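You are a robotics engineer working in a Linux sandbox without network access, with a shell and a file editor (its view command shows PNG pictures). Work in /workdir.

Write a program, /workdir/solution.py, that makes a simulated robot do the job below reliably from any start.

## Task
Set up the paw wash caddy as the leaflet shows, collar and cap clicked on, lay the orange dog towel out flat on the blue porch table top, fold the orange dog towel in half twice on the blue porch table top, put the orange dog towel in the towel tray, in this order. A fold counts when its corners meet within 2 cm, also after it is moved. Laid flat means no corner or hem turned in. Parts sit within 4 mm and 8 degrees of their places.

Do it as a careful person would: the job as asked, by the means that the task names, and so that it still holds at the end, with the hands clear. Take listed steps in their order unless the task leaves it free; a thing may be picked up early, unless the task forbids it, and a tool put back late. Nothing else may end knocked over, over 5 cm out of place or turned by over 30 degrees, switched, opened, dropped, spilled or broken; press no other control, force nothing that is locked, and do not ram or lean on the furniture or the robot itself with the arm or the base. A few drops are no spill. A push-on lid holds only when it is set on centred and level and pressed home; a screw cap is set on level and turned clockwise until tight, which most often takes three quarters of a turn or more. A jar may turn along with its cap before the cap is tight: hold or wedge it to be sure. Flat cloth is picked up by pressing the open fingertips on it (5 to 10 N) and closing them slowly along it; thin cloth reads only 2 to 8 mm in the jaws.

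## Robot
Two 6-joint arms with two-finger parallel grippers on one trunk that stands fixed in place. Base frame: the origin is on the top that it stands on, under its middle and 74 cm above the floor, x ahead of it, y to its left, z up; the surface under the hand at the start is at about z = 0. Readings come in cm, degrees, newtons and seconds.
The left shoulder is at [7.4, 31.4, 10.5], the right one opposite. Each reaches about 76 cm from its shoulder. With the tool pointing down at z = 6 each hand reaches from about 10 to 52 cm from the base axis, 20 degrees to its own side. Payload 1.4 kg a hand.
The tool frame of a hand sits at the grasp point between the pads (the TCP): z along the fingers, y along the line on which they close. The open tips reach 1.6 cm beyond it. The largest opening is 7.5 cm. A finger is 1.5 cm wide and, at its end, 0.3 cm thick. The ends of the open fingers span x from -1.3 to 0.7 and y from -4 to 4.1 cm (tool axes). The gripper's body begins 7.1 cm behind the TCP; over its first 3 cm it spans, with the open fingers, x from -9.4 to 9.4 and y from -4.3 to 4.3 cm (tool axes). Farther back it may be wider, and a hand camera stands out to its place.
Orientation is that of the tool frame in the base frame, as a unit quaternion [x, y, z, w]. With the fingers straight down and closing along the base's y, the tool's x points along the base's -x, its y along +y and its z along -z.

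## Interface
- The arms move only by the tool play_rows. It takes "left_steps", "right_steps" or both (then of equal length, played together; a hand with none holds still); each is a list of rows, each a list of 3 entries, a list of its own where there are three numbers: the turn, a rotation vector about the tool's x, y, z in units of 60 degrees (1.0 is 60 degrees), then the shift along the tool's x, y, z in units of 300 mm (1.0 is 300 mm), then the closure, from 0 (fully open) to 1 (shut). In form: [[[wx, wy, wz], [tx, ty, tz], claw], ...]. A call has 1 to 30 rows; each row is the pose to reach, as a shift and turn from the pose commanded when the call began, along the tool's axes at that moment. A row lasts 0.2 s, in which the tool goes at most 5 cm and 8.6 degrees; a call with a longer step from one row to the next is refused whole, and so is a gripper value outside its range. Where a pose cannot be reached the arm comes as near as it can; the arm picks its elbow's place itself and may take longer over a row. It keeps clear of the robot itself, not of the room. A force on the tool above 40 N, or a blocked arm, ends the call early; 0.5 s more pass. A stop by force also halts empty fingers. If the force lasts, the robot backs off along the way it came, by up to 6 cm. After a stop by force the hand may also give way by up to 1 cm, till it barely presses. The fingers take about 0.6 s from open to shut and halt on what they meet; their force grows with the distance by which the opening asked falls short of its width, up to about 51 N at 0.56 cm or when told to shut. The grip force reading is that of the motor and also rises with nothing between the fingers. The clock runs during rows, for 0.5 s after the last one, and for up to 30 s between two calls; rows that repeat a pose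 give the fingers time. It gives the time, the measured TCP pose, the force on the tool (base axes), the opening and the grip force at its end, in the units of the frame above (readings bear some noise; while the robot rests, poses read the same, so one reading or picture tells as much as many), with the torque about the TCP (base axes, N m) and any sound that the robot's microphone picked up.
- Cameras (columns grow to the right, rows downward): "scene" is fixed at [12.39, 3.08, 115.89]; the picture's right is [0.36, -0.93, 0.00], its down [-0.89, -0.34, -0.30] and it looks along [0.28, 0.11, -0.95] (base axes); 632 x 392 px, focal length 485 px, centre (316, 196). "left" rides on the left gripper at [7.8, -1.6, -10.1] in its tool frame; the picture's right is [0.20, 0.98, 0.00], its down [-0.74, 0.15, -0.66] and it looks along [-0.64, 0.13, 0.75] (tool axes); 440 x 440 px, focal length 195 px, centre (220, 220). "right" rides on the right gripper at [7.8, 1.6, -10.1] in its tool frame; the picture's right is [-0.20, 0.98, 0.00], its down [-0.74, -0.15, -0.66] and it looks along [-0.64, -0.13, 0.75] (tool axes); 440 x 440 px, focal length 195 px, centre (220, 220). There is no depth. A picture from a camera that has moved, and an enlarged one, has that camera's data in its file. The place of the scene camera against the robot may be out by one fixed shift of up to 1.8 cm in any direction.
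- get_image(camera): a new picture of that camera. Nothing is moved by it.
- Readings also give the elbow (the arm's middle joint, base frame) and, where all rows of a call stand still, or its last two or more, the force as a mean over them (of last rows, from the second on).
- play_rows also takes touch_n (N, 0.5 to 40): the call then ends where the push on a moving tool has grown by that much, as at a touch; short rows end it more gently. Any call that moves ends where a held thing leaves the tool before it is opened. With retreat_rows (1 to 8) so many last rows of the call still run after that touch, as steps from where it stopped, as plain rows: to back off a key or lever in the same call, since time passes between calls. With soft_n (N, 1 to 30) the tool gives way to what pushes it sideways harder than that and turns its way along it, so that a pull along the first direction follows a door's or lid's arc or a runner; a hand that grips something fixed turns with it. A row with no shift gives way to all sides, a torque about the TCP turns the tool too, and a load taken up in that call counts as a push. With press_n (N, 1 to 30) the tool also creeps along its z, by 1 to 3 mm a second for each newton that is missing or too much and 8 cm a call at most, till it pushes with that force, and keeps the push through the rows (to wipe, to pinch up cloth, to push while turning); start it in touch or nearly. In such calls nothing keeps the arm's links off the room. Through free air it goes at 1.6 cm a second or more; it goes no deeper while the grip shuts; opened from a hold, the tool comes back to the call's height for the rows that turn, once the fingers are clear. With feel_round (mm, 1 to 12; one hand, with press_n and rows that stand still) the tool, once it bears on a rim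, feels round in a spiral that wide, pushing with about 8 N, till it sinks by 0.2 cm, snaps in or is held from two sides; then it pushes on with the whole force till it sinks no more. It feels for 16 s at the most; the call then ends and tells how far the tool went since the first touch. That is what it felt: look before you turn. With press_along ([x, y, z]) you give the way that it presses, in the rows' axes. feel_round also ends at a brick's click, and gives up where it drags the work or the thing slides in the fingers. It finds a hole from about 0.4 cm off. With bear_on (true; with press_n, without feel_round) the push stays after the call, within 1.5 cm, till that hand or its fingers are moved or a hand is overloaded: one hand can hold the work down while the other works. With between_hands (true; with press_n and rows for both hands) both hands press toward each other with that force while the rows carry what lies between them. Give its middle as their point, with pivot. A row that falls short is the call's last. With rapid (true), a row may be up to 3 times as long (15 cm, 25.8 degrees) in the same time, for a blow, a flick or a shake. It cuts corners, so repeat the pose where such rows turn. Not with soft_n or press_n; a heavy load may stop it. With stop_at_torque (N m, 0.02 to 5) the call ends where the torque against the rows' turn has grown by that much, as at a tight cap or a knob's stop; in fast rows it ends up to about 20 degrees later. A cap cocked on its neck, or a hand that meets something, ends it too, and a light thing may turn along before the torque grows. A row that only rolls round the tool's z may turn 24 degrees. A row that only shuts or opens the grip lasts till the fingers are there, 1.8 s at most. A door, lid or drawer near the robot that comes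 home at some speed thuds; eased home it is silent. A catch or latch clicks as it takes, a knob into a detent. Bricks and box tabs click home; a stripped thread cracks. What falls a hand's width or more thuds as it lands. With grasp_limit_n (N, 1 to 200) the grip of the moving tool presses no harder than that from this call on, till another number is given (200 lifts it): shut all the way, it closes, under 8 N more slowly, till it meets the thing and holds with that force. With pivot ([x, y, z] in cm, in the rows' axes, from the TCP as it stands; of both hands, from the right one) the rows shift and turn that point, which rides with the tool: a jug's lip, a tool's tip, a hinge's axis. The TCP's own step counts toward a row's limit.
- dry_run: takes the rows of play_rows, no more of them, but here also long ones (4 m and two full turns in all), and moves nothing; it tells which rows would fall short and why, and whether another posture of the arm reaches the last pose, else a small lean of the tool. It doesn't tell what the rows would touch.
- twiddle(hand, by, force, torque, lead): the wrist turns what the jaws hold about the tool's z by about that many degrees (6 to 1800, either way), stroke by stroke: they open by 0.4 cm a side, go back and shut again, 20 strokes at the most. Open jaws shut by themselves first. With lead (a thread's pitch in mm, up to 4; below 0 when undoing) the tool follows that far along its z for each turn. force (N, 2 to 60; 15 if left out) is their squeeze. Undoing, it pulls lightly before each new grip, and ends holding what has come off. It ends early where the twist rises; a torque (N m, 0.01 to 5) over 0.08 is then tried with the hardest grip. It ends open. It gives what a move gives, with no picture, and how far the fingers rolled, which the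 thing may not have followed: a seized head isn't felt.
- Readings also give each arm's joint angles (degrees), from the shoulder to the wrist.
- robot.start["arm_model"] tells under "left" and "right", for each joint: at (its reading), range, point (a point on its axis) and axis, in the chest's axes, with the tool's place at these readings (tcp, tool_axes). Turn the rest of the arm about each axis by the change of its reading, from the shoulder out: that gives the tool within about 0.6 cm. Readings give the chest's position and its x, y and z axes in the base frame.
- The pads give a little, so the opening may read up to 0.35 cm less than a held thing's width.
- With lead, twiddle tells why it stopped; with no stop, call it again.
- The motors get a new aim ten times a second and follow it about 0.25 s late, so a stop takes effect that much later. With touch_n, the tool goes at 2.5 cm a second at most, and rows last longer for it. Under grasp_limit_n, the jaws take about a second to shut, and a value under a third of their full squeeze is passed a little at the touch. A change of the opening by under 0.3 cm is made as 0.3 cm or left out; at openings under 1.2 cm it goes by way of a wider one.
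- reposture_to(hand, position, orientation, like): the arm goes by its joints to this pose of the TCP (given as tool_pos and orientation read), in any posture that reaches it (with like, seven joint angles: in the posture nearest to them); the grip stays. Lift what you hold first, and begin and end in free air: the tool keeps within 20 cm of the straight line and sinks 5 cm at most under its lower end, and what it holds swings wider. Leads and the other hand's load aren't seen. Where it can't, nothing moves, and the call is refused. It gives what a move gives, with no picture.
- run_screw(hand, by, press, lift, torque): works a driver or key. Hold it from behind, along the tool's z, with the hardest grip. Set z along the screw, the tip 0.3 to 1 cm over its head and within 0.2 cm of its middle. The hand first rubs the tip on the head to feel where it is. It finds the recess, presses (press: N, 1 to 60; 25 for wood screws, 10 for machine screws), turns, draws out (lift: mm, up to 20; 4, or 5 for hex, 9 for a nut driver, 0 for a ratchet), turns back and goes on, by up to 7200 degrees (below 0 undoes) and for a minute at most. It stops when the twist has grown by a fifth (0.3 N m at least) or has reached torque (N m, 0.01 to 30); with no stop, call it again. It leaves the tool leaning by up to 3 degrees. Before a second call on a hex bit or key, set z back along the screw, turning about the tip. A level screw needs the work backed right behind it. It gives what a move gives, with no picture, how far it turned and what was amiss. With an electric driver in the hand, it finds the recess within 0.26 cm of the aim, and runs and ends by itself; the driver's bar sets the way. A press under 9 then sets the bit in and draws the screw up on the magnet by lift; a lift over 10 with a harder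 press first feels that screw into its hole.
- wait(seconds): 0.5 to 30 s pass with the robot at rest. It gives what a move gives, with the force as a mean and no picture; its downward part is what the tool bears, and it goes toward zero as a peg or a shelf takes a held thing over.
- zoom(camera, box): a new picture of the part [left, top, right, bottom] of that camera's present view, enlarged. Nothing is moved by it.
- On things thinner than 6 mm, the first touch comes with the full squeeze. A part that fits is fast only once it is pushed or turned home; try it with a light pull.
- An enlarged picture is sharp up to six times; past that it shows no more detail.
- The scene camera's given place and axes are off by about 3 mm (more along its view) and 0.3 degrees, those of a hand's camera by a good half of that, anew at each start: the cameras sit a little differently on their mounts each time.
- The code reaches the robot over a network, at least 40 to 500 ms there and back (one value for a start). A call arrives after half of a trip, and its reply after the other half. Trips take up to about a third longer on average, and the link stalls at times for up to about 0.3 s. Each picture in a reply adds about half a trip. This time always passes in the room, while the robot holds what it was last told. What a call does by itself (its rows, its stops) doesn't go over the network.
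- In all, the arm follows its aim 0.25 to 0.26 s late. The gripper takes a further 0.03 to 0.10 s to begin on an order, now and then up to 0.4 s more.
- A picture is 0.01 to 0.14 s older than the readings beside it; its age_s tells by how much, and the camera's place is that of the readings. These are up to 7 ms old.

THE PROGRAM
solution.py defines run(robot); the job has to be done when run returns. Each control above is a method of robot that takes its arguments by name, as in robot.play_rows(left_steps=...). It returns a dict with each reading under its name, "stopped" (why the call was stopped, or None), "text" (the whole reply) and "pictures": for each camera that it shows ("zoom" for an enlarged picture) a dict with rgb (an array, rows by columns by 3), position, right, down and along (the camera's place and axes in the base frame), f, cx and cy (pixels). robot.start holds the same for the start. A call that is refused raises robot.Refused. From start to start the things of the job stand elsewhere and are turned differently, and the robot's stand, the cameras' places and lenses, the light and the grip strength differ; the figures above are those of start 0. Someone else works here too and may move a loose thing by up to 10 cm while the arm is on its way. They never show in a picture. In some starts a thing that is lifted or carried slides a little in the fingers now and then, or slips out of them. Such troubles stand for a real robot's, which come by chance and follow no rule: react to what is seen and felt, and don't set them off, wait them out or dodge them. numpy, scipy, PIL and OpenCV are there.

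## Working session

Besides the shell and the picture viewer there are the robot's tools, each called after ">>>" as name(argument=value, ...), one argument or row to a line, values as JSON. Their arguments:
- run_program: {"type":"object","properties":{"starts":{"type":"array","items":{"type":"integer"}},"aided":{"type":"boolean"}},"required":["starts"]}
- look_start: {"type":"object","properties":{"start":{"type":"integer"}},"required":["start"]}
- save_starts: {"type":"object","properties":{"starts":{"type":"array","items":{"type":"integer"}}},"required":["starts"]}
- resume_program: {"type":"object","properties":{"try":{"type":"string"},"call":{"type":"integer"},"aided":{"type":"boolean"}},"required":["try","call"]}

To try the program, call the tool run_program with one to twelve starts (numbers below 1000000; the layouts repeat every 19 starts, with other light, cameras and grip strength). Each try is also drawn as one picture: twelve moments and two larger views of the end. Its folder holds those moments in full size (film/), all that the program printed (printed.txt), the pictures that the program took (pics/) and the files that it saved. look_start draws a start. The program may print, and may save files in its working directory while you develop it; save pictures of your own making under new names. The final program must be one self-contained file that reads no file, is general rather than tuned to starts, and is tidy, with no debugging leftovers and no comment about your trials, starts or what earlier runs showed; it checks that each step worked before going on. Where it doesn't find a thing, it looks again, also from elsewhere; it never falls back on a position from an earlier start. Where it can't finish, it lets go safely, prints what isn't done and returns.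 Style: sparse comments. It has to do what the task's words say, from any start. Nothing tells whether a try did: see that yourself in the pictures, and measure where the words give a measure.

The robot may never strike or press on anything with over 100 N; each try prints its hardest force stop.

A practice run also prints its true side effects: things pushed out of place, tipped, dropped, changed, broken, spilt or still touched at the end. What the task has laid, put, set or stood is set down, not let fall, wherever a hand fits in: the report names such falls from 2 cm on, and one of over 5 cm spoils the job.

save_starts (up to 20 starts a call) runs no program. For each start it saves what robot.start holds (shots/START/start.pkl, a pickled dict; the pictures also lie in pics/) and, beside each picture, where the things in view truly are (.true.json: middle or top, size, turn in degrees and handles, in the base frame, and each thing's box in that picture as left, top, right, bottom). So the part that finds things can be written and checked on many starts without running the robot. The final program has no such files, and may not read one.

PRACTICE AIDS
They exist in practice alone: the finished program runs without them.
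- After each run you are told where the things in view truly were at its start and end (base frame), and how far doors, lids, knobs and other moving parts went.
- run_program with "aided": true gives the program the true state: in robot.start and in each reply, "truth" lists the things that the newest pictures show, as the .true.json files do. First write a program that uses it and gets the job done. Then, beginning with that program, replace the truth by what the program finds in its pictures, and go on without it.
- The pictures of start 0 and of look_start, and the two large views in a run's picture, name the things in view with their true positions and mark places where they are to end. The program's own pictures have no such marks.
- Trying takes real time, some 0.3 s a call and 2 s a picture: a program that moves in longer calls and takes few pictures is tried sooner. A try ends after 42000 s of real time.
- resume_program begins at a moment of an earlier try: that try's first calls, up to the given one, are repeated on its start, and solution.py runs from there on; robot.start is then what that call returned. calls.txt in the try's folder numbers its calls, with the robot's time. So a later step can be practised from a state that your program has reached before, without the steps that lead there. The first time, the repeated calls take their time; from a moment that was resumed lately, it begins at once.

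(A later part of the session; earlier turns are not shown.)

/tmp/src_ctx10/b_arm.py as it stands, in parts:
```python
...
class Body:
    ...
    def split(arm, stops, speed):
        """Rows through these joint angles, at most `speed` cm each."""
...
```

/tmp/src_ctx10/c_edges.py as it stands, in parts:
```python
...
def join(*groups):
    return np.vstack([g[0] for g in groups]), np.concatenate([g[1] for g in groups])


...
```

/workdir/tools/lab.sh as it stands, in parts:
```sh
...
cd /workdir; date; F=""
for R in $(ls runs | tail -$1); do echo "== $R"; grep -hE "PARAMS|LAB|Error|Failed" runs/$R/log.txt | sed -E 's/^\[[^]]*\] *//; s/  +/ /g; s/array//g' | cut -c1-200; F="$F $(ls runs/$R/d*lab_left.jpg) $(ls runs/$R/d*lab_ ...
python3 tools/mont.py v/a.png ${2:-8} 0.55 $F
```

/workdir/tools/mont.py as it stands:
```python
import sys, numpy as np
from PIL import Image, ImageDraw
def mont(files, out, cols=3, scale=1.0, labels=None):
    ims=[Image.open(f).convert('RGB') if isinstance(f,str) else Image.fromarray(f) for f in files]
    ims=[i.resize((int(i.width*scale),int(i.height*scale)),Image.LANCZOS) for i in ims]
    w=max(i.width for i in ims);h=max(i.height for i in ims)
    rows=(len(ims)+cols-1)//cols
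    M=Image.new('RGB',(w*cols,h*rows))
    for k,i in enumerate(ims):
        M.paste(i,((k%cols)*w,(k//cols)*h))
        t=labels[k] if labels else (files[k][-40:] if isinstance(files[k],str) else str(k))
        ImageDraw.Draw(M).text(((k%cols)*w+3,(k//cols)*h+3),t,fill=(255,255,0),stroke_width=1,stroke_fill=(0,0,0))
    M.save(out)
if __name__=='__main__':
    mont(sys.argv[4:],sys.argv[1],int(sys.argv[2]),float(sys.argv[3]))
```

```bash
cd /workdir
for s in 112 113 114 117 118 119 120 121 122 123; do echo "== $s"; grep -E "TOWEL (half|quarter|tray)|A-B|holds|\] grip [0-9.]+( [0-9.]+)?$|opening|stowed\?|true\?" runs/134_start$s/log.txt | sed -E 's/^\[([0-9]+) [^]]*\] */\1 /' | awk '/TOWEL/{h=$1" "$3; next} /A-B/{$1=""; print h $0; next} /holds/{H=$0; f=1; next} / grip /{if(f){print H, "grip", $3, $4}; f=0; next} /opening/{printf "   op %s", $3; next} /stowed/{print "  stowed", $3, $4; next} /true/{print "      ", $(NF-3),$(NF-2),$(NF-1),$NF}' | cut -c1-130; done
```

```text
== 112
470 holds [2.39 3.28] [2.25 3.28] grip 0.34 0.34
500 half A-B [ 0.3 -1.4] D-C [-0.8 -0.1]
       beyond 1.28 ledge 2.01
506 holds [2.85 4.62] grip 0.48 
525 quarter A-B [ 1.5 -0.3] D-C [-0.5 -0.3] B-C [-2.2 0. ] A-D [-0.2 0. ] max 2.2
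       beyond 0.76 ledge 1.8
534 holds [3.56 2.81] grip 0.78 
   op 0.75   op 0.65  stowed 1.0 274.2075
552 tray A-B [-0.1 -1.1] D-C [-15.5 -7.8] B-C [-15.3 -6.5] A-D [0.1 0.2] max 17.35
== 113
402 holds [2.42 3.38] [2.36 3.18] grip 0.26 0.26
427 half A-B [-1.1 2. ] D-C [0.5 0.5]
       beyond 1.88 ledge 2.1
433 holds [2.9  4.68] grip 0.67 
453 quarter A-B [-0.9 0.2] D-C [0.5 0.5] B-C [-1.5 -3. ] A-D [-2.9 -3.3] max 4.39
       beyond 3.44 ledge 2.7
462 holds [3.69 2.55] grip 0.78 
   op 0.48   op 0.48  stowed 0.5299684542586751 384.615
480 tray A-B [-1.9 1.8] D-C [0.7 1.2] B-C [-16.7 -30.9] A-D [-19.3 -30.3] max 36.51
557 holds [2.37 3.22] [2.35 3.18] grip 0.33 0.26
583 half A-B [ 1.9 -0.8] D-C [ 3.5 -1. ]
610 holds [2.46 3.3 ] [2.29 3.14] grip 0.3 0.33
638 half A-B [0.2 0.7] D-C [-1.1 1.9]
       beyond 1.44 ledge 1.65
644 holds [2.85 4.81] grip 0.44 
663 quarter A-B [0.2 0.6] D-C [-1.3 0.6] B-C [ 0.9 -0.4] A-D [ 2.4 -0.4] max 2.43
       beyond 0.23 ledge 1.8
672 holds [3.53 2.66] grip 0.81 
   op 0.78   op 0.78  stowed 1.0 263.3625
690 tray A-B [-0.7 8.8] D-C [0.2 0.7] B-C [ 0. -0.2] A-D [-0.9 7.9] max 8.83
== 114
500 holds [2.22 3.27] [2.32 3.09] grip 0.27 0.3
525 half A-B [ 1.2 -0.9] D-C [ 0. -0.2]
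       beyond 1.59 ledge 0.75
531 holds [2.98 4.78] grip 0.51 
550 quarter A-B [ 0.4 -1.9] D-C [-0.1 0. ] B-C [-1.8 0.8] A-D [-1.3 -1.1] max 1.97
       beyond 1.36 ledge 5.4
559 holds [3.33 2.46] grip 0.65 
574 holds [3.51 2.56] grip 0.78 
   op 0.78   op 0.76  stowed 1.0 328.5675
592 tray A-B [-2. 0.3] D-C [-1. 0.3] B-C [0.4 1.2] A-D [-0.6 1.2] max 2.19
== 117
443 holds [2.5  3.25] [2.42 3.42] grip 0.28 0.49
473 half A-B [ 1.6 -1.2] D-C [ 0.4 -0.3]
       beyond 2.37 ledge 0.6
479 holds [3.14 4.69] grip 0.59 
499 quarter A-B [ 0.7 -1.8] D-C [ 1.2 -0.5] B-C [0.4 1.1] A-D [-0.1 -0.2] max 1.93
743 holds [2.57 3.15] [2.36 3.48] grip 0.28 0.24
768 half A-B [ 1.4 -1.1] D-C [0. 0.]
       beyond 2.04 ledge 1.05
774 holds [2.96 4.61] grip 0.53 
793 quarter A-B [ 0.7 -2.2] D-C [0.2 0.1] B-C [-1.4 1.6] A-D [-0.9 -0.7] max 2.31
       beyond 1.27 ledge 6.45
802 holds [3.62 2.88] grip 0.77 
   op 0.73   op 0.73  stowed 1.0 296.9325
820 tray A-B [-2. -0.2] D-C [-0.8 0.3] B-C [1. 1.2] A-D [-0.2 0.7] max 2.01
== 118
358 holds [2.49 3.43] [2.38 3.21] grip 0.35 0.4
384 half A-B [-3.9 1.5] D-C [-0.2 0.1]
549 holds [2.41 3.42] [2.25 3.36] grip 0.37 0.35
575 half A-B [-2.7 1.7] D-C [-1.3 0.5]
       beyond 3.33 ledge 0.9
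617 holds [2.34 3.4 ] [2.3  3.25] grip 0.26 0.3
642 half A-B [ 1.3 -0.9] D-C [ 0. -0.5]
       beyond 1.74 ledge 1.29
648 holds [2.83 4.71] grip 0.51 
667 quarter A-B [ 0.1 -1.9] D-C [-0.2 -0.4] B-C [-2. 0.5] A-D [-1.7 -1. ] max 2.36
       beyond 1.64 ledge 4.2
676 holds [3.63 2.69] grip 0.67 
   op 0.66   op 0.64  stowed 0.7817047817047817 296.34749999999997
694 tray A-B [-1.4 0.5] D-C [-12. -20.9] B-C [-11.6 -19.7] A-D [-1. 1.7] max 24.1
898 holds [1.55 2.87] [2.39 3.18] grip 0.3 0.26
924 half A-B [-2. 0.2] D-C [-0.9 -0.8]
       beyond 4.41 ledge 0.81
1066 holds [1.65 2.7 ] [2.36 3.26] grip 0.27 0.5
1092 half A-B [-0.3 0.7] D-C [0.1 0.1]
       beyond 1.64 ledge 0.9
1098 holds [2.61 5.7 ] grip 0.46 
1118 quarter A-B [-0.4 1.4] D-C [0.1 0. ] B-C [-2.2 -1.2] A-D [-2.7 0.2] max 2.71
       beyond 1.33 ledge 2.25
1128 holds [3.61 2.41] grip 0.78 
   op 0.74   op 0.7  stowed 0.6983122362869199 316.44
1146 tray A-B [1.7 0.1] D-C [ 1.8 18. ] B-C [-1.5 1.7] A-D [ -1.6 -16.2] max 18.09
1273 holds [1.79 2.65] [2.39 3.37] grip 0.29 0.35
1299 half A-B [ 0.3 -0.3] D-C [0.3 0.1]
       beyond 1.54 ledge 1.2
1305 holds [2.51 5.67] grip 0.48 
1325 quarter A-B [-0.3 -1.8] D-C [0.4 0. ] B-C [-0.8 0.8] A-D [-1.5 -1. ] max 1.82
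       beyond 1.45 ledge 4.5
1334 holds [3.64 2.49] grip 0.77 
   op 0.74   op 0.67  stowed 1.0 307.66499999999996
1352 tray A-B [-1.6 0.7] D-C [0. 0.5] B-C [0.7 1.1] A-D [-0.9 1.3] max 2.01
== 119
381 holds [2.52 3.36] [2.29 3.46] grip 0.36 0.34
410 half A-B [ 1.1 -1. ] D-C [ 0.3 -0.1]
       beyond 1.28 ledge 1.77
416 holds [3.   4.66] grip 0.51 
435 quarter A-B [ 1.4 -0.4] D-C [ 0.3 -0.1] B-C [-0.8 -0.6] A-D [ 0.3 -0.9] max 1.46
       beyond 1.28 ledge 2.64
444 holds [3.49 2.73] grip 0.61 
459 holds [3.55 2.71] grip 0.82 
   op 0.79   op 0.78  stowed 1.0 313.4925
477 tray A-B [-0.6 -0.1] D-C [-0.4 -7.5] B-C [-1.7 -7.6] A-D [-1.9 -0.2] max 8.04
== 120
724 holds [2.3  3.34] [2.39 3.34] grip 0.28 0.35
749 half A-B [-0.7 1.5] D-C [-0.8 0.4]
       beyond 1.71 ledge 2.7
755 holds [2.79 4.87] grip 0.49 
774 quarter A-B [-1.8 0.7] D-C [-1.1 0.1] B-C [-1. -0.1] A-D [-1.7 0.5] max 2.86
       beyond 0.65 ledge 3.0
783 holds [3.36 2.85] grip 0.73 
   op 0.73   op 0.73  stowed 1.0 309.735
801 tray A-B [0.7 1.5] D-C [0. 0.6] B-C [-0.1 1.2] A-D [0.6 2.1] max 2.77
== 121
574 holds [2.44 3.43] [2.44 3.49] grip 0.33 0.25
600 half A-B [ 1.7 -1.1] D-C [-0.1 0.3]
       beyond 1.33 ledge 1.05
606 holds [2.89 4.64] grip 0.55 
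625 quarter A-B [ 1.9 -0.8] D-C [0.2 0.3] B-C [-0.5 0.8] A-D [ 1.2 -0.3] max 2.06
       beyond 0.51 ledge 1.47
634 holds [3.6  2.83] grip 0.7 
   op 0.68   op 0.6  stowed 1.0 284.91749999999996
652 tray A-B [-1.5 -1. ] D-C [-16.2 -7.9] B-C [-15.4 -7.7] A-D [-0.7 -0.8] max 19.01
== 122
665 holds [2.39 3.4 ] [2.55 3.51] grip 0.28 0.25
690 half A-B [ 1.1 -1.2] D-C [ 0.3 -0.1]
       beyond 1.76 ledge 1.2
696 holds [2.93 4.76] grip 0.47 
715 quarter A-B [ 0.1 -1.7] D-C [ 0.2 -0.1] B-C [-1.2 0.8] A-D [-1.3 -0.8] max 1.7
       beyond 1.33 ledge 5.55
724 holds [3.56 2.51] grip 0.87 
   op 0.84   op 0.81  stowed 1.0 301.22999999999996
742 tray A-B [-1.8 -0.2] D-C [-0.2 0.2] B-C [0.8 1.6] A-D [-0.8 1.2] max 1.81
== 123
494 holds [2.36 3.41] [2.37 3.23] grip 0.34 0.41
520 half A-B [ 1.3 -0.6] D-C [-1.3 -0.2]
       beyond 1.95 ledge 1.5
526 holds [2.93 4.66] grip 0.55 
545 quarter A-B [ 1.7 -1.1] D-C [-1.2 -0.2] B-C [-1.8 -0.5] A-D [ 1.1 -1.4] max 2.02
       beyond 1.57 ledge 3.45
554 holds [3.48 2.38] grip 0.67 
   op 0.6   op 0.43  stowed 0.6140939597315436 419.2425
572 tray A-B [-1.4 -0.7] D-C [ 3.6 -4.2] B-C [ -0.4 -25.7] A-D [ -5.4 -22.2] max 26.46
685 holds [2.57 3.39] [2.42 3.32] grip 0.26 0.65
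711 half A-B [-1.4 1.2] D-C [1.9 0.5]
       beyond 2.01 ledge 1.44
717 holds [3.   4.61] grip 0.53 
736 quarter A-B [-1.4 1.1] D-C [1. 0.4] B-C [-1.7 -0.9] A-D [-4.1 -0.2] max 4.1
943 holds [2.48 3.32] [2.31 3.29] grip 0.26 0.24
968 half A-B [ 1.4 -1.1] D-C [-0.1 -0.4]
       beyond 2.0 ledge 1.5
974 holds [2.9  4.61] grip 0.55 
993 quarter A-B [ 0.4 -1.7] D-C [ 0. -0.4] B-C [-1.2 0.7] A-D [-0.8 -0.6] max 1.75
       beyond 1.77 ledge 2.19
1002 holds [3.51 2.38] grip 0.74 
   op 0.72   op 0.72  stowed 1.0 308.61
1020 tray A-B [-1.8 0.1] D-C [-1.1 0.8] B-C [0.4 1.3] A-D [-0.3 0.6] max 1.98
```

```bash
cd /workdir && for s in 112 113 114 115 116 117 118 119 120 121 122 123; do echo -n "$s:$(tail -1 runs/134_start$s/log.txt | grep -oE 'r=[0-9]+') "; done; echo; cat > tools/modes.py <<'E'
import sys,re,glob,ast,numpy as np
np.set_printoptions(precision=1,suppress=True,linewidth=200,floatmode='fixed',sign=' ')
for run in sorted(glob.glob('/workdir/runs/'+sys.argv[1]+'*')):
    seq=[]
    for l in open(run+'/log.txt'):
        m=re.match(r'\[(\d+) .*?\] TOWEL (\w+) (\[\[.*\]\]) top (\S+)',l)
        if m: seq.append((m[2],int(m[1]),np.array(ast.literal_eval(m[3])),float(m[4])))
    for k,s in enumerate(seq):
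        if s[0]=='quarter':
            j=max(i for i in range(k) if seq[i][0]=='half')
            print(run[-3:],seq[j][1],' | '.join(f"{n[:4]} {(c[0]-c[1])} {(c[3]-c[2])[:2]}" for n,_,c,t in seq[j:k+1] if n!='drag'),'top',s[3])
E
python3 tools/modes.py 134
```

```text
112:r=1624 113:r=2064 114:r=1975 115: 116: 117:r=2859 118:r=5535 119:r=1182 120:r=3252 121:r=2300 122:r=2656 123:r=4217 
112 500 half [ 0.3 -1.4  0.5] [-0.8 -0.1] | shut [ 1.4 -0.7  1.7] [-0.8 -0.1] | down [ 2.0 -1.9  0.1] [-0.7 -0.1] | quar [ 1.5 -0.3 -0.7] [-0.5 -0.3] top 3.7
113 427 half [-1.1  2.0 -1.6] [ 0.5  0.5] | shut [ 0.7 -0.7 -3.1] [ 0.5  0.5] | down [ 0.8  1.8 -2.1] [ 0.5  0.5] | quar [-0.9  0.2  1.7] [ 0.5  0.5] top 3.9
113 638 half [ 0.2  0.7 -0.9] [-1.1  1.9] | shut [ 0.3  0.7 -0.8] [-0.7 -0.1] | down [ 0.2  0.6 -0.9] [-1.6  1.6] | quar [ 0.2  0.6 -0.7] [-1.3  0.6] top 3.4
114 525 half [ 1.2 -0.9  0.7] [ 0.0 -0.2] | shut [ 1.4 -0.1  1.0] [-0.1  0.0] | down [ 1.4 -1.0  0.2] [-0.2  0.0] | quar [ 0.4 -1.9 -0.7] [-0.1  0.0] top 5.4
117 473 half [ 1.6 -1.2  0.7] [ 0.4 -0.3] | shut [ 1.8  0.1  0.9] [ 0.5 -0.3] | down [ 1.6 -1.2  0.7] [ 0.9 -0.4] | quar [ 0.7 -1.8 -0.6] [ 1.2 -0.5] top 4.8
117 768 half [ 1.4 -1.1  0.5] [ 0.0  0.0] | shut [ 1.8  0.0  1.2] [ 0.0  0.1] | down [ 1.3 -0.9  0.8] [ 0.1  0.0] | quar [ 0.7 -2.2 -0.8] [ 0.2  0.1] top 4.9
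118 642 half [ 1.3 -0.9  0.7] [ 0.0 -0.5] | shut [ 1.4  0.1  1.1] [-0.1 -0.4] | down [ 1.3 -0.7  0.4] [-0.2 -0.4] | quar [ 0.1 -1.9 -0.7] [-0.2 -0.4] top 4.3
118 1092 half [-0.3  0.7 -1.5] [ 0.1  0.1] | shut [-0.7  1.2 -1.9] [ 0.1  0.1] | down [-1.6  1.9  1.1] [ 0.0  0.0] | quar [-0.4  1.4  1.2] [ 0.1  0.0] top 3.2
118 1299 half [ 0.3 -0.3  0.6] [ 0.3  0.1] | shut [ 0.8 -0.2  0.7] [ 0.3  0.1] | down [ 1.3 -1.5 -1.1] [ 0.3  0.1] | quar [-0.3 -1.8 -0.9] [ 0.4  0.0] top 4.2
119 410 half [ 1.1 -1.0  1.7] [ 0.3 -0.1] | shut [ 2.2 -0.2  2.6] [ 0.2  0.0] | down [ 3.2 -3.7  0.9] [ 0.3 -0.1] | quar [ 1.4 -0.4 -1.4] [ 0.3 -0.1] top 4.4
120 749 half [-0.7  1.5 -1.5] [-0.8  0.4] | shut [-1.6  1.1 -1.9] [-0.9  0.5] | down [-2.1  1.9 -0.5] [-1.0  0.1] | quar [-1.8  0.7  1.6] [-1.1  0.1] top 4.7
121 600 half [ 1.7 -1.1  1.1] [-0.1  0.3] | shut [ 2.7 -0.2  0.4] [-0.1  0.4] | down [ 3.2 -1.6 -0.6] [-0.1  0.3] | quar [ 1.9 -0.8 -0.7] [ 0.2  0.3] top 4.8
122 690 half [ 1.1 -1.2  0.5] [ 0.3 -0.1] | shut [ 1.2 -0.1  1.5] [ 0.2  0.0] | down [ 1.0 -1.0  0.4] [ 0.2  0.0] | quar [ 0.1 -1.7 -0.9] [ 0.2 -0.1] top 5.4
123 520 half [ 1.3 -0.6 -0.4] [-1.3 -0.2] | shut [ 2.7  0.2  1.2] [-1.3 -0.2] | down [ 3.6 -1.2  0.6] [-1.3 -0.2] | quar [ 1.7 -1.1 -0.7] [-1.2 -0.2] top 5.3
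123 711 half [-1.4  1.2 -1.3] [ 1.9  0.5] | shut [-1.6  0.8 -1.8] [ 1.2  0.5] | down [-1.2  1.5 -0.9] [ 1.2  0.5] | quar [-1.4  1.1  1.0] [ 1.0  0.4] top 3.4
123 968 half [ 1.4 -1.1  0.5] [-0.1 -0.4] | shut [ 1.7 -0.3  0.8] [-0.1 -0.3] | down [ 1.5 -0.9  0.3] [-0.1 -0.4] | quar [ 0.4 -1.7 -0.7] [ 0.0 -0.4] top 4.4
```

```bash
cd /workdir && python3 tools/mont.py v/a.png 5 0.62 $(for s in 114 122 119 121 112; do ls runs/134_start$s/d*stack_quarter.jpg | head -1; done) $(for s in 114 122 119 121 112; do ls runs/134_start$s/d*stack_tray.jpg | head -1; done) $(for s in 114 122 119 121 112; do ls runs/134_start$s/d*shut_right.jpg | tail -1; done)
```

```text
(no output)
```

View /workdir/v/a.png

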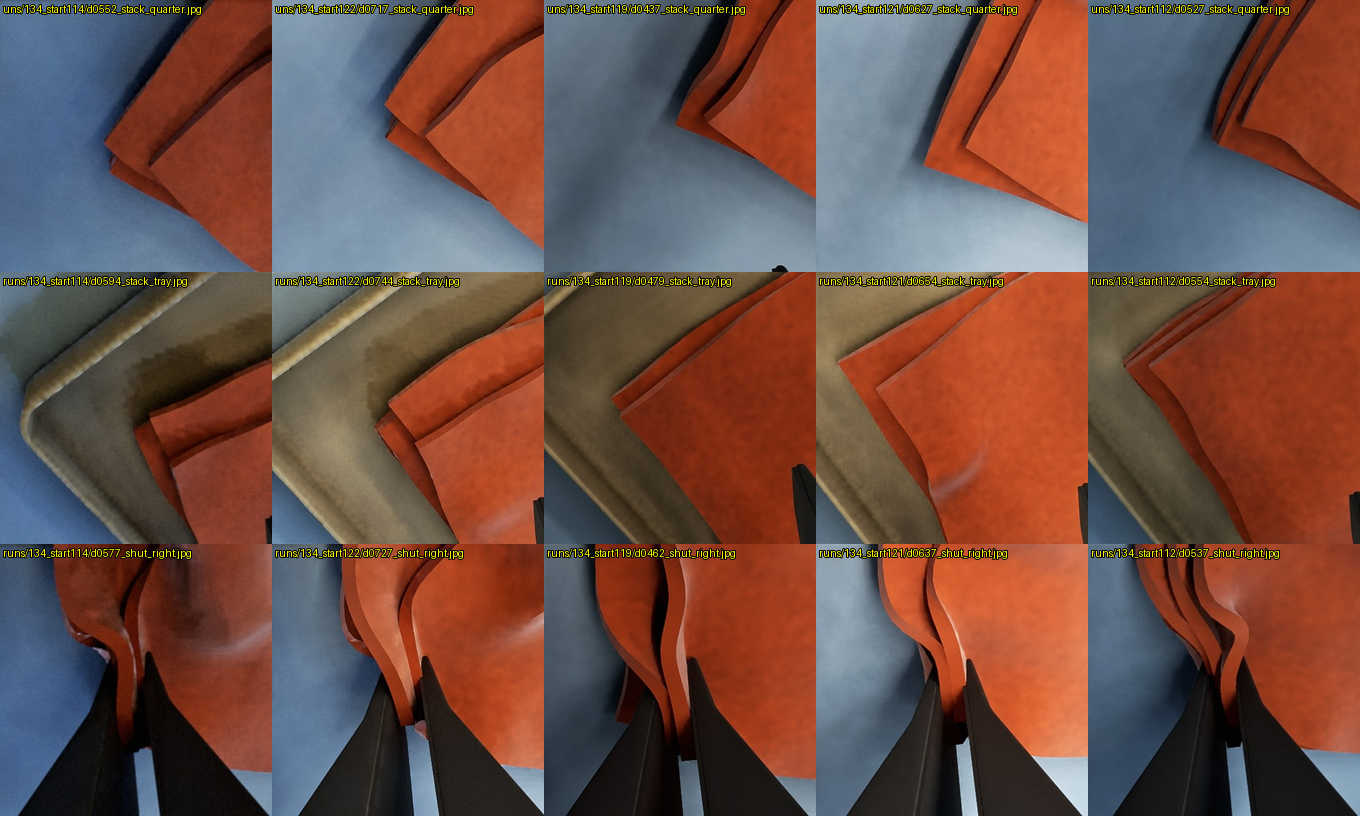

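```bash
cd /workdir && cat > tools/modes.py <<'E'
"""modes.py RUNGLOB [half|quarter|tray]: corner offsets with labels set by the flat state"""
import sys,re,glob,ast,numpy as np
def f(v): return '('+','.join(f'{x:+.1f}' for x in v)+')'
def states(run):
    seq=[];perm=np.arange(4)
    for l in open(run+'/log.txt'):
        m=re.match(r'\[(\d+) .*?\] TOWEL (\w+) (\[\[.*\]\]) top (\S+)',l)
        if m:
            c=np.array(ast.literal_eval(m[3]))
            if m[2]=='flat':
                d=c-c.mean(0); perm=np.array([np.argmax(d[:,0]*a+d[:,1]*b) for a,b in((-1,1),(1,1),(1,-1),(-1,-1))])
            seq.append((m[2],int(m[1]),c[perm],float(m[4])))
    return seq
def mx(c): return np.linalg.norm(c[:,None,:2]-c[:,:2],axis=2).max()
if __name__=='__main__':
  what=sys.argv[2] if len(sys.argv)>2 else 'all'
  for run in sorted(glob.glob('/workdir/runs/'+sys.argv[1]+'*')):
    seq=states(run); line=''
    for k,(n,call,c,top) in enumerate(seq):
        if what=='all':
            if n=='half': print(line) if line else 0; line=f'{run[-12:-9]}_{run[-3:]} {call:4d} H AB{f(c[0]-c[1])} DC{f(c[3]-c[2])}'
            if n=='quarter': line+=f' | Q AB{f((c[0]-c[1])[:2])} DC{f((c[3]-c[2])[:2])} BC{f((c[1]-c[2])[:2])} {mx(c):.2f}'
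            if n=='tray':
                t=np.c_[-c[:,1],c[:,0]]; line+=f' | T AB{f(t[0]-t[1])} DC{f(t[3]-t[2])} BC{f(t[1]-t[2])} {mx(c):.2f}'
        elif what=='half' and n=='half':
            j=max(i for i in range(k) if seq[i][0]=='flat')
            print(run[-3:],call,' | '.join(f'{n[:4]} A{f(c[0])} D{f(c[3])}' if n=='shut' else f'{n[:4]} {f(c[0]-c[1])} {f(c[3]-c[2])}' for n,_,c,t in seq[j+2:k+1]))
    if line: print(line)
E
python3 tools/modes.py 134; python3 tools/modes.py 134 half
```

```text
134_112  500 H AB(+0.3,-1.4,+0.5) DC(-0.8,-0.1,+1.8) | Q AB(+1.5,-0.3) DC(-0.5,-0.3) BC(-2.2,+0.0) 2.20 | T AB(+1.1,-0.1) DC(+7.8,-15.5) BC(+6.5,-15.3) 17.35
134_113  427 H AB(+1.1,-2.0,+1.6) DC(-0.5,-0.5,+0.6) | Q AB(+0.9,-0.2) DC(-0.5,-0.5) BC(-2.9,-3.3) 4.39 | T AB(+1.8,+1.9) DC(+1.2,-0.7) BC(+30.3,-19.3) 36.51
134_113  583 H AB(+3.5,-1.0,+0.4) DC(+1.9,-0.8,+0.4)
134_113  638 H AB(+1.1,-1.9,+1.4) DC(-0.2,-0.7,+0.9) | Q AB(+1.3,-0.6) DC(-0.2,-0.6) BC(-2.4,+0.4) 2.43 | T AB(+0.7,-0.2) DC(+8.8,+0.7) BC(+7.9,+0.9) 8.83
134_114  525 H AB(+1.2,-0.9,+0.7) DC(+0.0,-0.2,+1.1) | Q AB(+0.4,-1.9) DC(-0.1,+0.0) BC(-1.8,+0.8) 1.97 | T AB(-0.3,-2.0) DC(-0.3,-1.0) BC(-1.2,+0.4) 2.19
134_117  473 H AB(+1.6,-1.2,+0.7) DC(+0.4,-0.3,+2.2) | Q AB(+0.7,-1.8) DC(+1.2,-0.5) BC(+0.4,+1.1) 1.93
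134_117  768 H AB(+1.4,-1.1,+0.5) DC(+0.0,+0.0,+1.4) | Q AB(+0.7,-2.2) DC(+0.2,+0.1) BC(-1.4,+1.6) 2.31 | T AB(+0.2,-2.0) DC(-0.3,-0.8) BC(-1.2,+1.0) 2.01
134_118  384 H AB(+3.9,-1.5,+0.0) DC(+0.2,-0.1,+0.6)
134_118  575 H AB(+2.7,-1.7,+1.6) DC(+1.3,-0.5,+0.9)
134_118  642 H AB(+1.3,-0.9,+0.7) DC(+0.0,-0.5,+1.2) | Q AB(+0.1,-1.9) DC(-0.2,-0.4) BC(-2.0,+0.5) 2.36 | T AB(-0.5,-1.4) DC(+20.9,-12.0) BC(+19.7,-11.6) 24.10
134_118  924 H AB(+2.0,-0.2,+1.0) DC(+0.9,+0.8,+0.8)
134_118 1092 H AB(+0.3,-0.7,+1.5) DC(-0.1,-0.1,+0.8) | Q AB(+0.4,-1.4) DC(-0.1,+0.0) BC(-2.7,+0.2) 2.71 | T AB(+0.1,-1.7) DC(+18.0,-1.8) BC(+16.2,-1.6) 18.09
134_118 1299 H AB(+0.3,-0.3,+0.6) DC(+0.3,+0.1,+1.2) | Q AB(-0.3,-1.8) DC(+0.4,+0.0) BC(-0.8,+0.8) 1.82 | T AB(-0.7,-1.6) DC(-0.5,+0.0) BC(-1.1,+0.7) 2.01
134_119  410 H AB(+1.1,-1.0,+1.7) DC(+0.3,-0.1,+1.1) | Q AB(+1.4,-0.4) DC(+0.3,-0.1) BC(-0.8,-0.6) 1.46 | T AB(+0.1,-0.6) DC(+7.5,-0.4) BC(+7.6,-1.7) 8.04
134_120  749 H AB(+0.7,-1.5,+1.5) DC(+0.8,-0.4,+1.2) | Q AB(+1.8,-0.7) DC(+1.1,-0.1) BC(-1.7,+0.5) 2.86 | T AB(+1.5,-0.7) DC(+0.6,+0.0) BC(-2.1,+0.6) 2.77
134_121  600 H AB(+1.7,-1.1,+1.1) DC(-0.1,+0.3,+1.8) | Q AB(+1.9,-0.8) DC(+0.2,+0.3) BC(-0.5,+0.8) 2.06 | T AB(+1.0,-1.5) DC(+7.9,-16.2) BC(+7.7,-15.4) 19.01
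134_122  690 H AB(+1.1,-1.2,+0.5) DC(+0.3,-0.1,+0.8) | Q AB(+0.1,-1.7) DC(+0.2,-0.1) BC(-1.2,+0.8) 1.70 | T AB(+0.2,-1.8) DC(-0.2,-0.2) BC(-1.6,+0.8) 1.81
134_123  520 H AB(+1.3,-0.6,-0.4) DC(-1.3,-0.2,+0.7) | Q AB(+1.7,-1.1) DC(-1.2,-0.2) BC(-1.8,-0.5) 2.02 | T AB(+0.7,-1.4) DC(+4.2,+3.6) BC(+25.7,-0.4) 26.46
134_123  711 H AB(+1.4,-1.2,+1.3) DC(-1.9,-0.5,+0.1) | Q AB(+1.4,-1.1) DC(-1.0,-0.4) BC(-4.1,-0.2) 4.10
134_123  968 H AB(+1.4,-1.1,+0.5) DC(-0.1,-0.4,+1.1) | Q AB(+0.4,-1.7) DC(+0.0,-0.4) BC(-1.2,+0.7) 1.75 | T AB(-0.1,-1.8) DC(-0.8,-1.1) BC(-1.3,+0.4) 1.98
112 500 down (+0.1,-1.6,+0.8) (-2.1,+0.6,+0.7) | half (+0.3,-1.4,+0.5) (-0.8,-0.1,+1.8)
113 427 down (+0.0,-1.6,+1.8) (-0.9,-0.4,+1.3) | half (+1.1,-2.0,+1.6) (-0.5,-0.5,+0.6)
113 583 down (-0.7,-1.8,+1.5) (+0.3,-0.6,+1.9) | half (+3.5,-1.0,+0.4) (+1.9,-0.8,+0.4)
113 638 down (-1.7,-1.8,+1.0) (-1.1,-0.3,+2.0) | half (+1.1,-1.9,+1.4) (-0.2,-0.7,+0.9)
114 525 down (+0.3,-1.4,+1.9) (-1.2,+0.0,+2.1) | half (+1.2,-0.9,+0.7) (+0.0,-0.2,+1.1)
117 473 down (+0.0,-1.8,+2.2) (-2.5,+0.0,+1.3) | half (+1.6,-1.2,+0.7) (+0.4,-0.3,+2.2)
117 768 down (-0.1,-1.4,+2.0) (-0.9,+0.2,+2.2) | half (+1.4,-1.1,+0.5) (+0.0,+0.0,+1.4)
118 384 down (-0.5,-2.0,+2.4) (-0.4,+0.6,+1.4) | half (+3.9,-1.5,+0.0) (+0.2,-0.1,+0.6)
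118 575 down (+0.0,-2.3,+1.5) (+0.3,-0.1,+1.8) | half (+2.7,-1.7,+1.6) (+1.3,-0.5,+0.9)
118 642 down (+0.6,-0.9,+1.8) (-1.0,-0.4,+2.2) | half (+1.3,-0.9,+0.7) (+0.0,-0.5,+1.2)
118 924 down (-3.7,+0.6,+1.0) (+0.4,+0.9,+1.4) | half (+2.0,-0.2,+1.0) (+0.9,+0.8,+0.8)
118 1092 down (-0.9,-1.1,+1.9) (-1.2,+0.0,+2.1) | half (+0.3,-0.7,+1.5) (-0.1,-0.1,+0.8)
118 1299 down (-1.0,-0.9,+2.0) (-0.7,+0.0,+2.2) | half (+0.3,-0.3,+0.6) (+0.3,+0.1,+1.2)
119 410 down (-1.5,-1.9,+2.0) (-1.1,-0.1,+2.4) | half (+1.1,-1.0,+1.7) (+0.3,-0.1,+1.1)
120 749 down (-0.6,-1.4,+2.0) (-0.3,-0.8,+1.6) | half (+0.7,-1.5,+1.5) (+0.8,-0.4,+1.2)
121 600 down (-1.4,-2.0,+1.9) (-1.0,-0.2,+1.5) | half (+1.7,-1.1,+1.1) (-0.1,+0.3,+1.8)
122 690 down (-0.2,-1.7,+2.0) (-0.6,+0.0,+2.0) | half (+1.1,-1.2,+0.5) (+0.3,-0.1,+0.8)
123 520 down (-0.5,-0.6,+0.4) (-1.1,-0.1,+1.2) | half (+1.3,-0.6,-0.4) (-1.3,-0.2,+0.7)
123 711 down (+0.0,-2.0,+2.7) (-0.7,-0.2,+0.4) | half (+1.4,-1.2,+1.3) (-1.9,-0.5,+0.1)
123 968 down (+0.1,-1.9,+1.9) (-1.0,-0.2,+2.0) | half (+1.4,-1.1,+0.5) (-0.1,-0.4,+1.1)
```

```bash
cd /workdir && python3 tools/modes.py '0[6-9]' | grep -v '^06[0-2]' | grep ' Q ' | cut -c1-125; python3 tools/modes.py '1[0-3][0-9]_start109' | grep ' Q '| cut -c1-125
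```

```text
065_109  468 H AB(-3.0,-0.7,+1.0) DC(-7.3,-0.3,+1.0) | Q AB(-3.7,-1.6) DC(-7.6,-0.6) BC(-0.6,-0.6) 7.62
073_109  466 H AB(+4.5,-1.5,-0.3) DC(-0.3,-1.0,+1.5) | Q AB(+3.4,-1.6) DC(+0.1,-1.2) BC(-2.9,-0.2) 3.76 | T AB(+2.4,-1.9) DC(
074_109  466 H AB(+3.8,-1.4,+0.2) DC(+2.2,+0.4,+0.0) | Q AB(+3.1,-2.4) DC(+2.3,+0.5) BC(-3.1,+0.1) 5.41
095_109  468 H AB(+0.7,-1.5,+1.6) DC(-0.7,-0.6,+1.3) | Q AB(+1.0,-0.1) DC(-0.6,-0.6) BC(-1.3,+0.6) 1.43 | T AB(+0.0,+0.4) DC(
 | Q AB(+1.0,-0.1) DC(-0.6,-0.6) BC(-1.3,+0.6) 1.43 | T AB(+0.4,+0.6) DC(-0.9,-2.0) BC(-0.9,-1.9) 2.19
098_109  469 H AB(+0.8,-1.0,+0.7) DC(-0.1,-0.2,+1.3) | Q AB(+0.8,-1.2) DC(-0.1,-0.2) BC(+0.1,+1.6) 1.81 | T AB(-0.2,-1.0) DC(
099_109  468 H AB(+0.4,-1.4,+0.7) DC(-0.3,-0.3,+1.3) | Q AB(+0.7,-0.9) DC(-0.1,-0.3) BC(+0.8,+1.6) 2.10 | T AB(+0.2,+0.0) DC(
100_109  468 H AB(+0.7,-0.8,+0.7) DC(+0.2,-0.1,+1.4) | Q AB(+0.8,-1.0) DC(+0.2,-0.2) BC(+0.9,+1.5) 1.84 | T AB(-0.2,-0.8) DC(
 | Q AB(+0.8,-1.0) DC(+0.2,-0.2) BC(+0.9,+1.5) 1.84 | T AB(+0.3,-0.9) DC(+1.1,+0.2) BC(+2.0,+1.3) 2.39
 | Q AB(+0.8,-1.0) DC(+0.2,-0.2) BC(+0.9,+1.5) 1.84
 | Q AB(+0.8,-1.0) DC(+0.2,-0.2) BC(+0.9,+1.5) 1.84 | T AB(+0.4,-0.6) DC(-0.1,-1.1) BC(+1.0,-0.4) 1.72
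 | Q AB(+0.8,-1.2) DC(-0.1,-0.2) BC(+0.1,+1.6) 1.81 | T AB(+0.1,-1.0) DC(-0.6,-1.9) BC(+0.2,-1.2) 2.22
 | Q AB(+1.0,-0.1) DC(-0.6,-0.6) BC(-1.3,+0.6) 1.43 | T AB(+0.1,-0.2) DC(+0.0,+1.6) BC(+0.1,+2.3) 2.30
106_109  469 H AB(+0.2,-1.0,+0.5) DC(-0.3,-0.2,+1.3) | Q AB(+0.1,-0.9) DC(-0.2,-0.3) BC(+0.0,+0.6) 0.92 | T AB(-0.8,-1.4) DC(
 | Q AB(+0.1,-0.9) DC(-0.2,-0.3) BC(+0.0,+0.6) 0.92 | T AB(-0.6,-1.2) DC(+1.1,-1.5) BC(+2.8,-0.1) 2.80
 | Q AB(+0.1,-0.9) DC(-0.2,-0.3) BC(+0.0,+0.6) 0.92 | T AB(-0.6,-1.3) DC(+2.0,+1.7) BC(+3.5,+3.6) 5.02
 | Q AB(+0.1,-0.9) DC(-0.2,-0.3) BC(+0.0,+0.6) 0.92
 | Q AB(+0.1,-0.9) DC(-0.2,-0.3) BC(+0.0,+0.6) 0.92 | T AB(-0.7,-1.0) DC(+0.0,-1.9) BC(+1.2,-0.7) 1.90
 | Q AB(+1.0,-0.1) DC(-0.6,-0.6) BC(-1.3,+0.6) 1.43 | T AB(+0.0,-0.3) DC(-0.6,-1.7) BC(+0.0,-0.5) 1.80
 | Q AB(+0.8,-1.2) DC(-0.1,-0.2) BC(+0.1,+1.6) 1.81 | T AB(-0.4,-1.2) DC(+0.3,-0.6) BC(+1.8,+1.8) 2.83
 | Q AB(+0.8,-1.0) DC(+0.2,-0.2) BC(+0.9,+1.5) 1.84 | T AB(-0.2,-1.2) DC(+1.1,+0.2) BC(+3.1,+2.8) 4.18
 | Q AB(+0.1,-0.9) DC(-0.2,-0.3) BC(+0.0,+0.6) 0.92 | T AB(-0.9,-0.8) DC(+0.0,-0.5) BC(+1.9,+1.4) 2.69
 | Q AB(+1.0,-0.1) DC(-0.6,-0.6) BC(-1.3,+0.6) 1.43 | T AB(-0.1,-0.5) DC(-0.6,-1.0) BC(+2.0,+2.7) 4.52
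 | Q AB(+0.8,-1.2) DC(-0.1,-0.2) BC(+0.1,+1.6) 1.81 | T AB(+0.2,-0.9) DC(+0.3,-0.6) BC(+1.8,+2.0) 3.00
 | Q AB(+0.8,-1.0) DC(+0.2,-0.2) BC(+0.9,+1.5) 1.84 | T AB(+0.4,-0.1) DC(-0.1,-0.5) BC(+2.2,+2.2) 3.75
 | Q AB(+0.1,-0.9) DC(-0.2,-0.3) BC(+0.0,+0.6) 0.92 | T AB(-0.8,-0.8) DC(+0.9,-0.9) BC(+2.5,+0.0) 2.50
 | Q AB(+1.0,-0.1) DC(-0.6,-0.6) BC(-1.3,+0.6) 1.43 | T AB(+0.0,-0.1) DC(-0.1,-1.0) BC(+0.5,-1.4) 1.58
 | Q AB(+0.1,-0.9) DC(-0.2,-0.3) BC(+0.0,+0.6) 0.92 | T AB(-0.7,-0.8) DC(+0.9,-0.6) BC(+2.4,+0.2) 2.41
 | Q AB(+0.8,-1.0) DC(+0.2,-0.2) BC(+0.9,+1.5) 1.84 | T AB(+0.4,-0.6) DC(+0.6,-1.2) BC(+1.6,-0.2) 2.15
 | Q AB(+0.1,-0.9) DC(-0.2,-0.3) BC(+0.0,+0.6) 0.92 | T AB(-1.1,-1.2) DC(+0.6,-0.6) BC(+2.5,+0.7) 2.60
 | Q AB(+0.1,-0.9) DC(-0.2,-0.3) BC(+0.0,+0.6) 0.92 | T AB(-0.6,-0.7) DC(+0.2,-0.9) BC(+1.8,-0.3) 1.82
 | Q AB(+1.0,-0.1) DC(-0.6,-0.6) BC(-1.3,+0.6) 1.43 | T AB(+0.2,+0.0) DC(-0.3,-1.1) BC(+0.4,-0.5) 1.14
 | Q AB(+0.8,-1.0) DC(+0.2,-0.2) BC(+0.9,+1.5) 1.84 | T AB(+0.0,-1.1) DC(+0.7,-0.7) BC(+2.6,+0.4) 2.69
 | Q AB(+0.1,-0.9) DC(-0.2,-0.3) BC(+0.0,+0.6) 0.92 | T AB(-0.3,-0.4) DC(+0.1,-0.2) BC(+1.0,+0.2) 1.02
 | Q AB(+0.1,-0.9) DC(-0.2,-0.3) BC(+0.0,+0.6) 0.92 | T AB(-0.8,-0.3) DC(+0.0,-0.3) BC(+1.3,-0.3) 1.33
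 | Q AB(+0.1,-0.9) DC(-0.2,-0.3) BC(+0.0,+0.6) 0.92 | T AB(-0.5,-0.5) DC(+6.3,-14.4) BC(+7.2,-14.5) 16.43
 | Q AB(+0.1,-0.9) DC(-0.2,-0.3) BC(+0.0,+0.6) 0.92 | T AB(-0.3,-0.5) DC(+0.1,-0.6) BC(+1.0,+0.1) 1.14
 | Q AB(+1.0,-0.1) DC(-0.6,-0.6) BC(-1.3,+0.6) 1.43 | T AB(+0.5,-0.1) DC(-0.3,-1.2) BC(-0.5,-0.5) 1.24
 | Q AB(+0.8,-1.2) DC(-0.1,-0.2) BC(+0.1,+1.6) 1.81 | T AB(+0.0,-0.9) DC(-0.4,-0.6) BC(+0.8,+0.3) 1.50
 | Q AB(+0.8,-1.0) DC(+0.2,-0.2) BC(+0.9,+1.5) 1.84 | T AB(+0.0,-1.0) DC(+0.6,-0.5) BC(+2.3,+0.2) 2.44
133_109  471 H AB(+1.0,-1.0,+0.5) DC(-0.1,-0.6,+1.4) | Q AB(+0.9,-0.9) DC(+0.1,-0.5) BC(-0.6,+0.3) 1.27
```

```bash
cd /workdir && R="133_start109 134_start114 134_start122 134_start117 134_start123"; python3 - <<'E'
import glob,sys,numpy as np
sys.path.insert(0,'tools')
from mont import mont
from PIL import Image
R="133_start109 134_start114 134_start122 134_start117 134_start123".split()
F=[];L=[]
for pat in ('towel_half','shut_left','down_left','towel_quarter'):
    for r in R:
        f=sorted(glob.glob(f'runs/{r}/d*{pat}.jpg'))[-1]
        im=Image.open(f)
        if 'towel' in pat:
            w,h=im.size; im=im.crop((int(w*.2),int(h*.2),int(w*.8),h)) if 'half' in pat else im.crop((int(w*.25),int(h*.25),int(w*.65),int(h*.85)))
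        im=im.resize((300,int(300*im.height/im.width)))
        F.append(np.array(im)); L.append(r[-3:]+pat)
mont(F,'v/a.png',5,1.0,L)
E
for r in $R; do grep -E "TOWEL (down|quarter)|release tilt|placed|a_eff" runs/$r/log.txt | tail -7 | grep -v "^$" | sed -E 's/^\[([0-9]+) [^]]*\] */\1 /' | cut -c1-140 | head -5; echo; done
```

```text
464 TOWEL down [[38.2, 17.2, 2.3], [38.0, 18.7, 0.5], [37.3, -22.2, 0.3], [36.4, -22.6, 2.5]] top 2.5
465 release tilt 9.739823730638232 9.36627507725818
482 a 2.7231852554220217 a_eff 1.3387989217903709 b 4.675049354451512 0.47
488 placed [-0.04 -0.27 -0.35]
489 TOWEL down [[37.8, 1.5, 4.2], [36.1, 2.3, 4.3], [38.3, 0.9, 0.3], [38.2, 0.3, 1.8]] top 4.5

536 a 2.9801743802837595 a_eff 2.349834618242241 b 4.778358087334526 0.49
542 placed [ 0.09 -0.04 -0.25]
543 TOWEL down [[35.4, 2.8, 4.4], [34.0, 3.8, 4.2], [37.0, 1.6, 0.3], [36.8, 1.6, 1.5]] top 5.9
544 release tilt 21.512006205837057
550 TOWEL quarter [[35.6, 0.5, 1.5], [35.2, 2.4, 2.2], [37.0, 1.6, 0.3], [36.9, 1.6, 1.2]] top 5.4

701 a 2.9308833784583066 a_eff 2.7013733349459272 b 4.762813921075852 0.47
707 placed [-0.09  0.04 -0.24]
708 TOWEL down [[35.5, 2.0, 4.1], [34.5, 3.0, 3.7], [36.6, 1.2, 0.8], [36.8, 1.2, 1.5]] top 6.8
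709 release tilt 26.3723518329382
715 TOWEL quarter [[35.5, 0.3, 1.4], [35.4, 2.0, 2.3], [36.6, 1.2, 0.7], [36.8, 1.1, 1.3]] top 5.4

779 a 2.961117772653758 a_eff 2.7409997576435146 b 4.611818352189638 0.45
785 placed [-0.12 -0.2  -0.07]
786 TOWEL down [[36.1, 3.0, 4.6], [34.8, 3.9, 3.8], [37.1, 1.3, 0.4], [37.2, 1.3, 1.4]] top 6.4
787 release tilt 21.956503611863354
793 TOWEL quarter [[36.3, 0.5, 1.5], [35.6, 2.7, 2.3], [37.0, 1.1, 0.3], [37.2, 1.2, 1.2]] top 4.9

979 a 2.8992410405650273 a_eff 2.9013096402165246 b 4.609465672671649 0.53
985 placed [-0.23 -0.   -0.42]
986 TOWEL down [[36.2, 2.4, 4.6], [34.7, 3.3, 4.3], [37.1, 1.4, 0.5], [37.0, 1.0, 1.4]] top 4.7
987 release tilt 25.52006817606325
993 TOWEL quarter [[36.3, 0.4, 1.4], [35.9, 2.1, 2.1], [37.1, 1.4, 0.5], [37.1, 1.0, 1.2]] top 4.4
```

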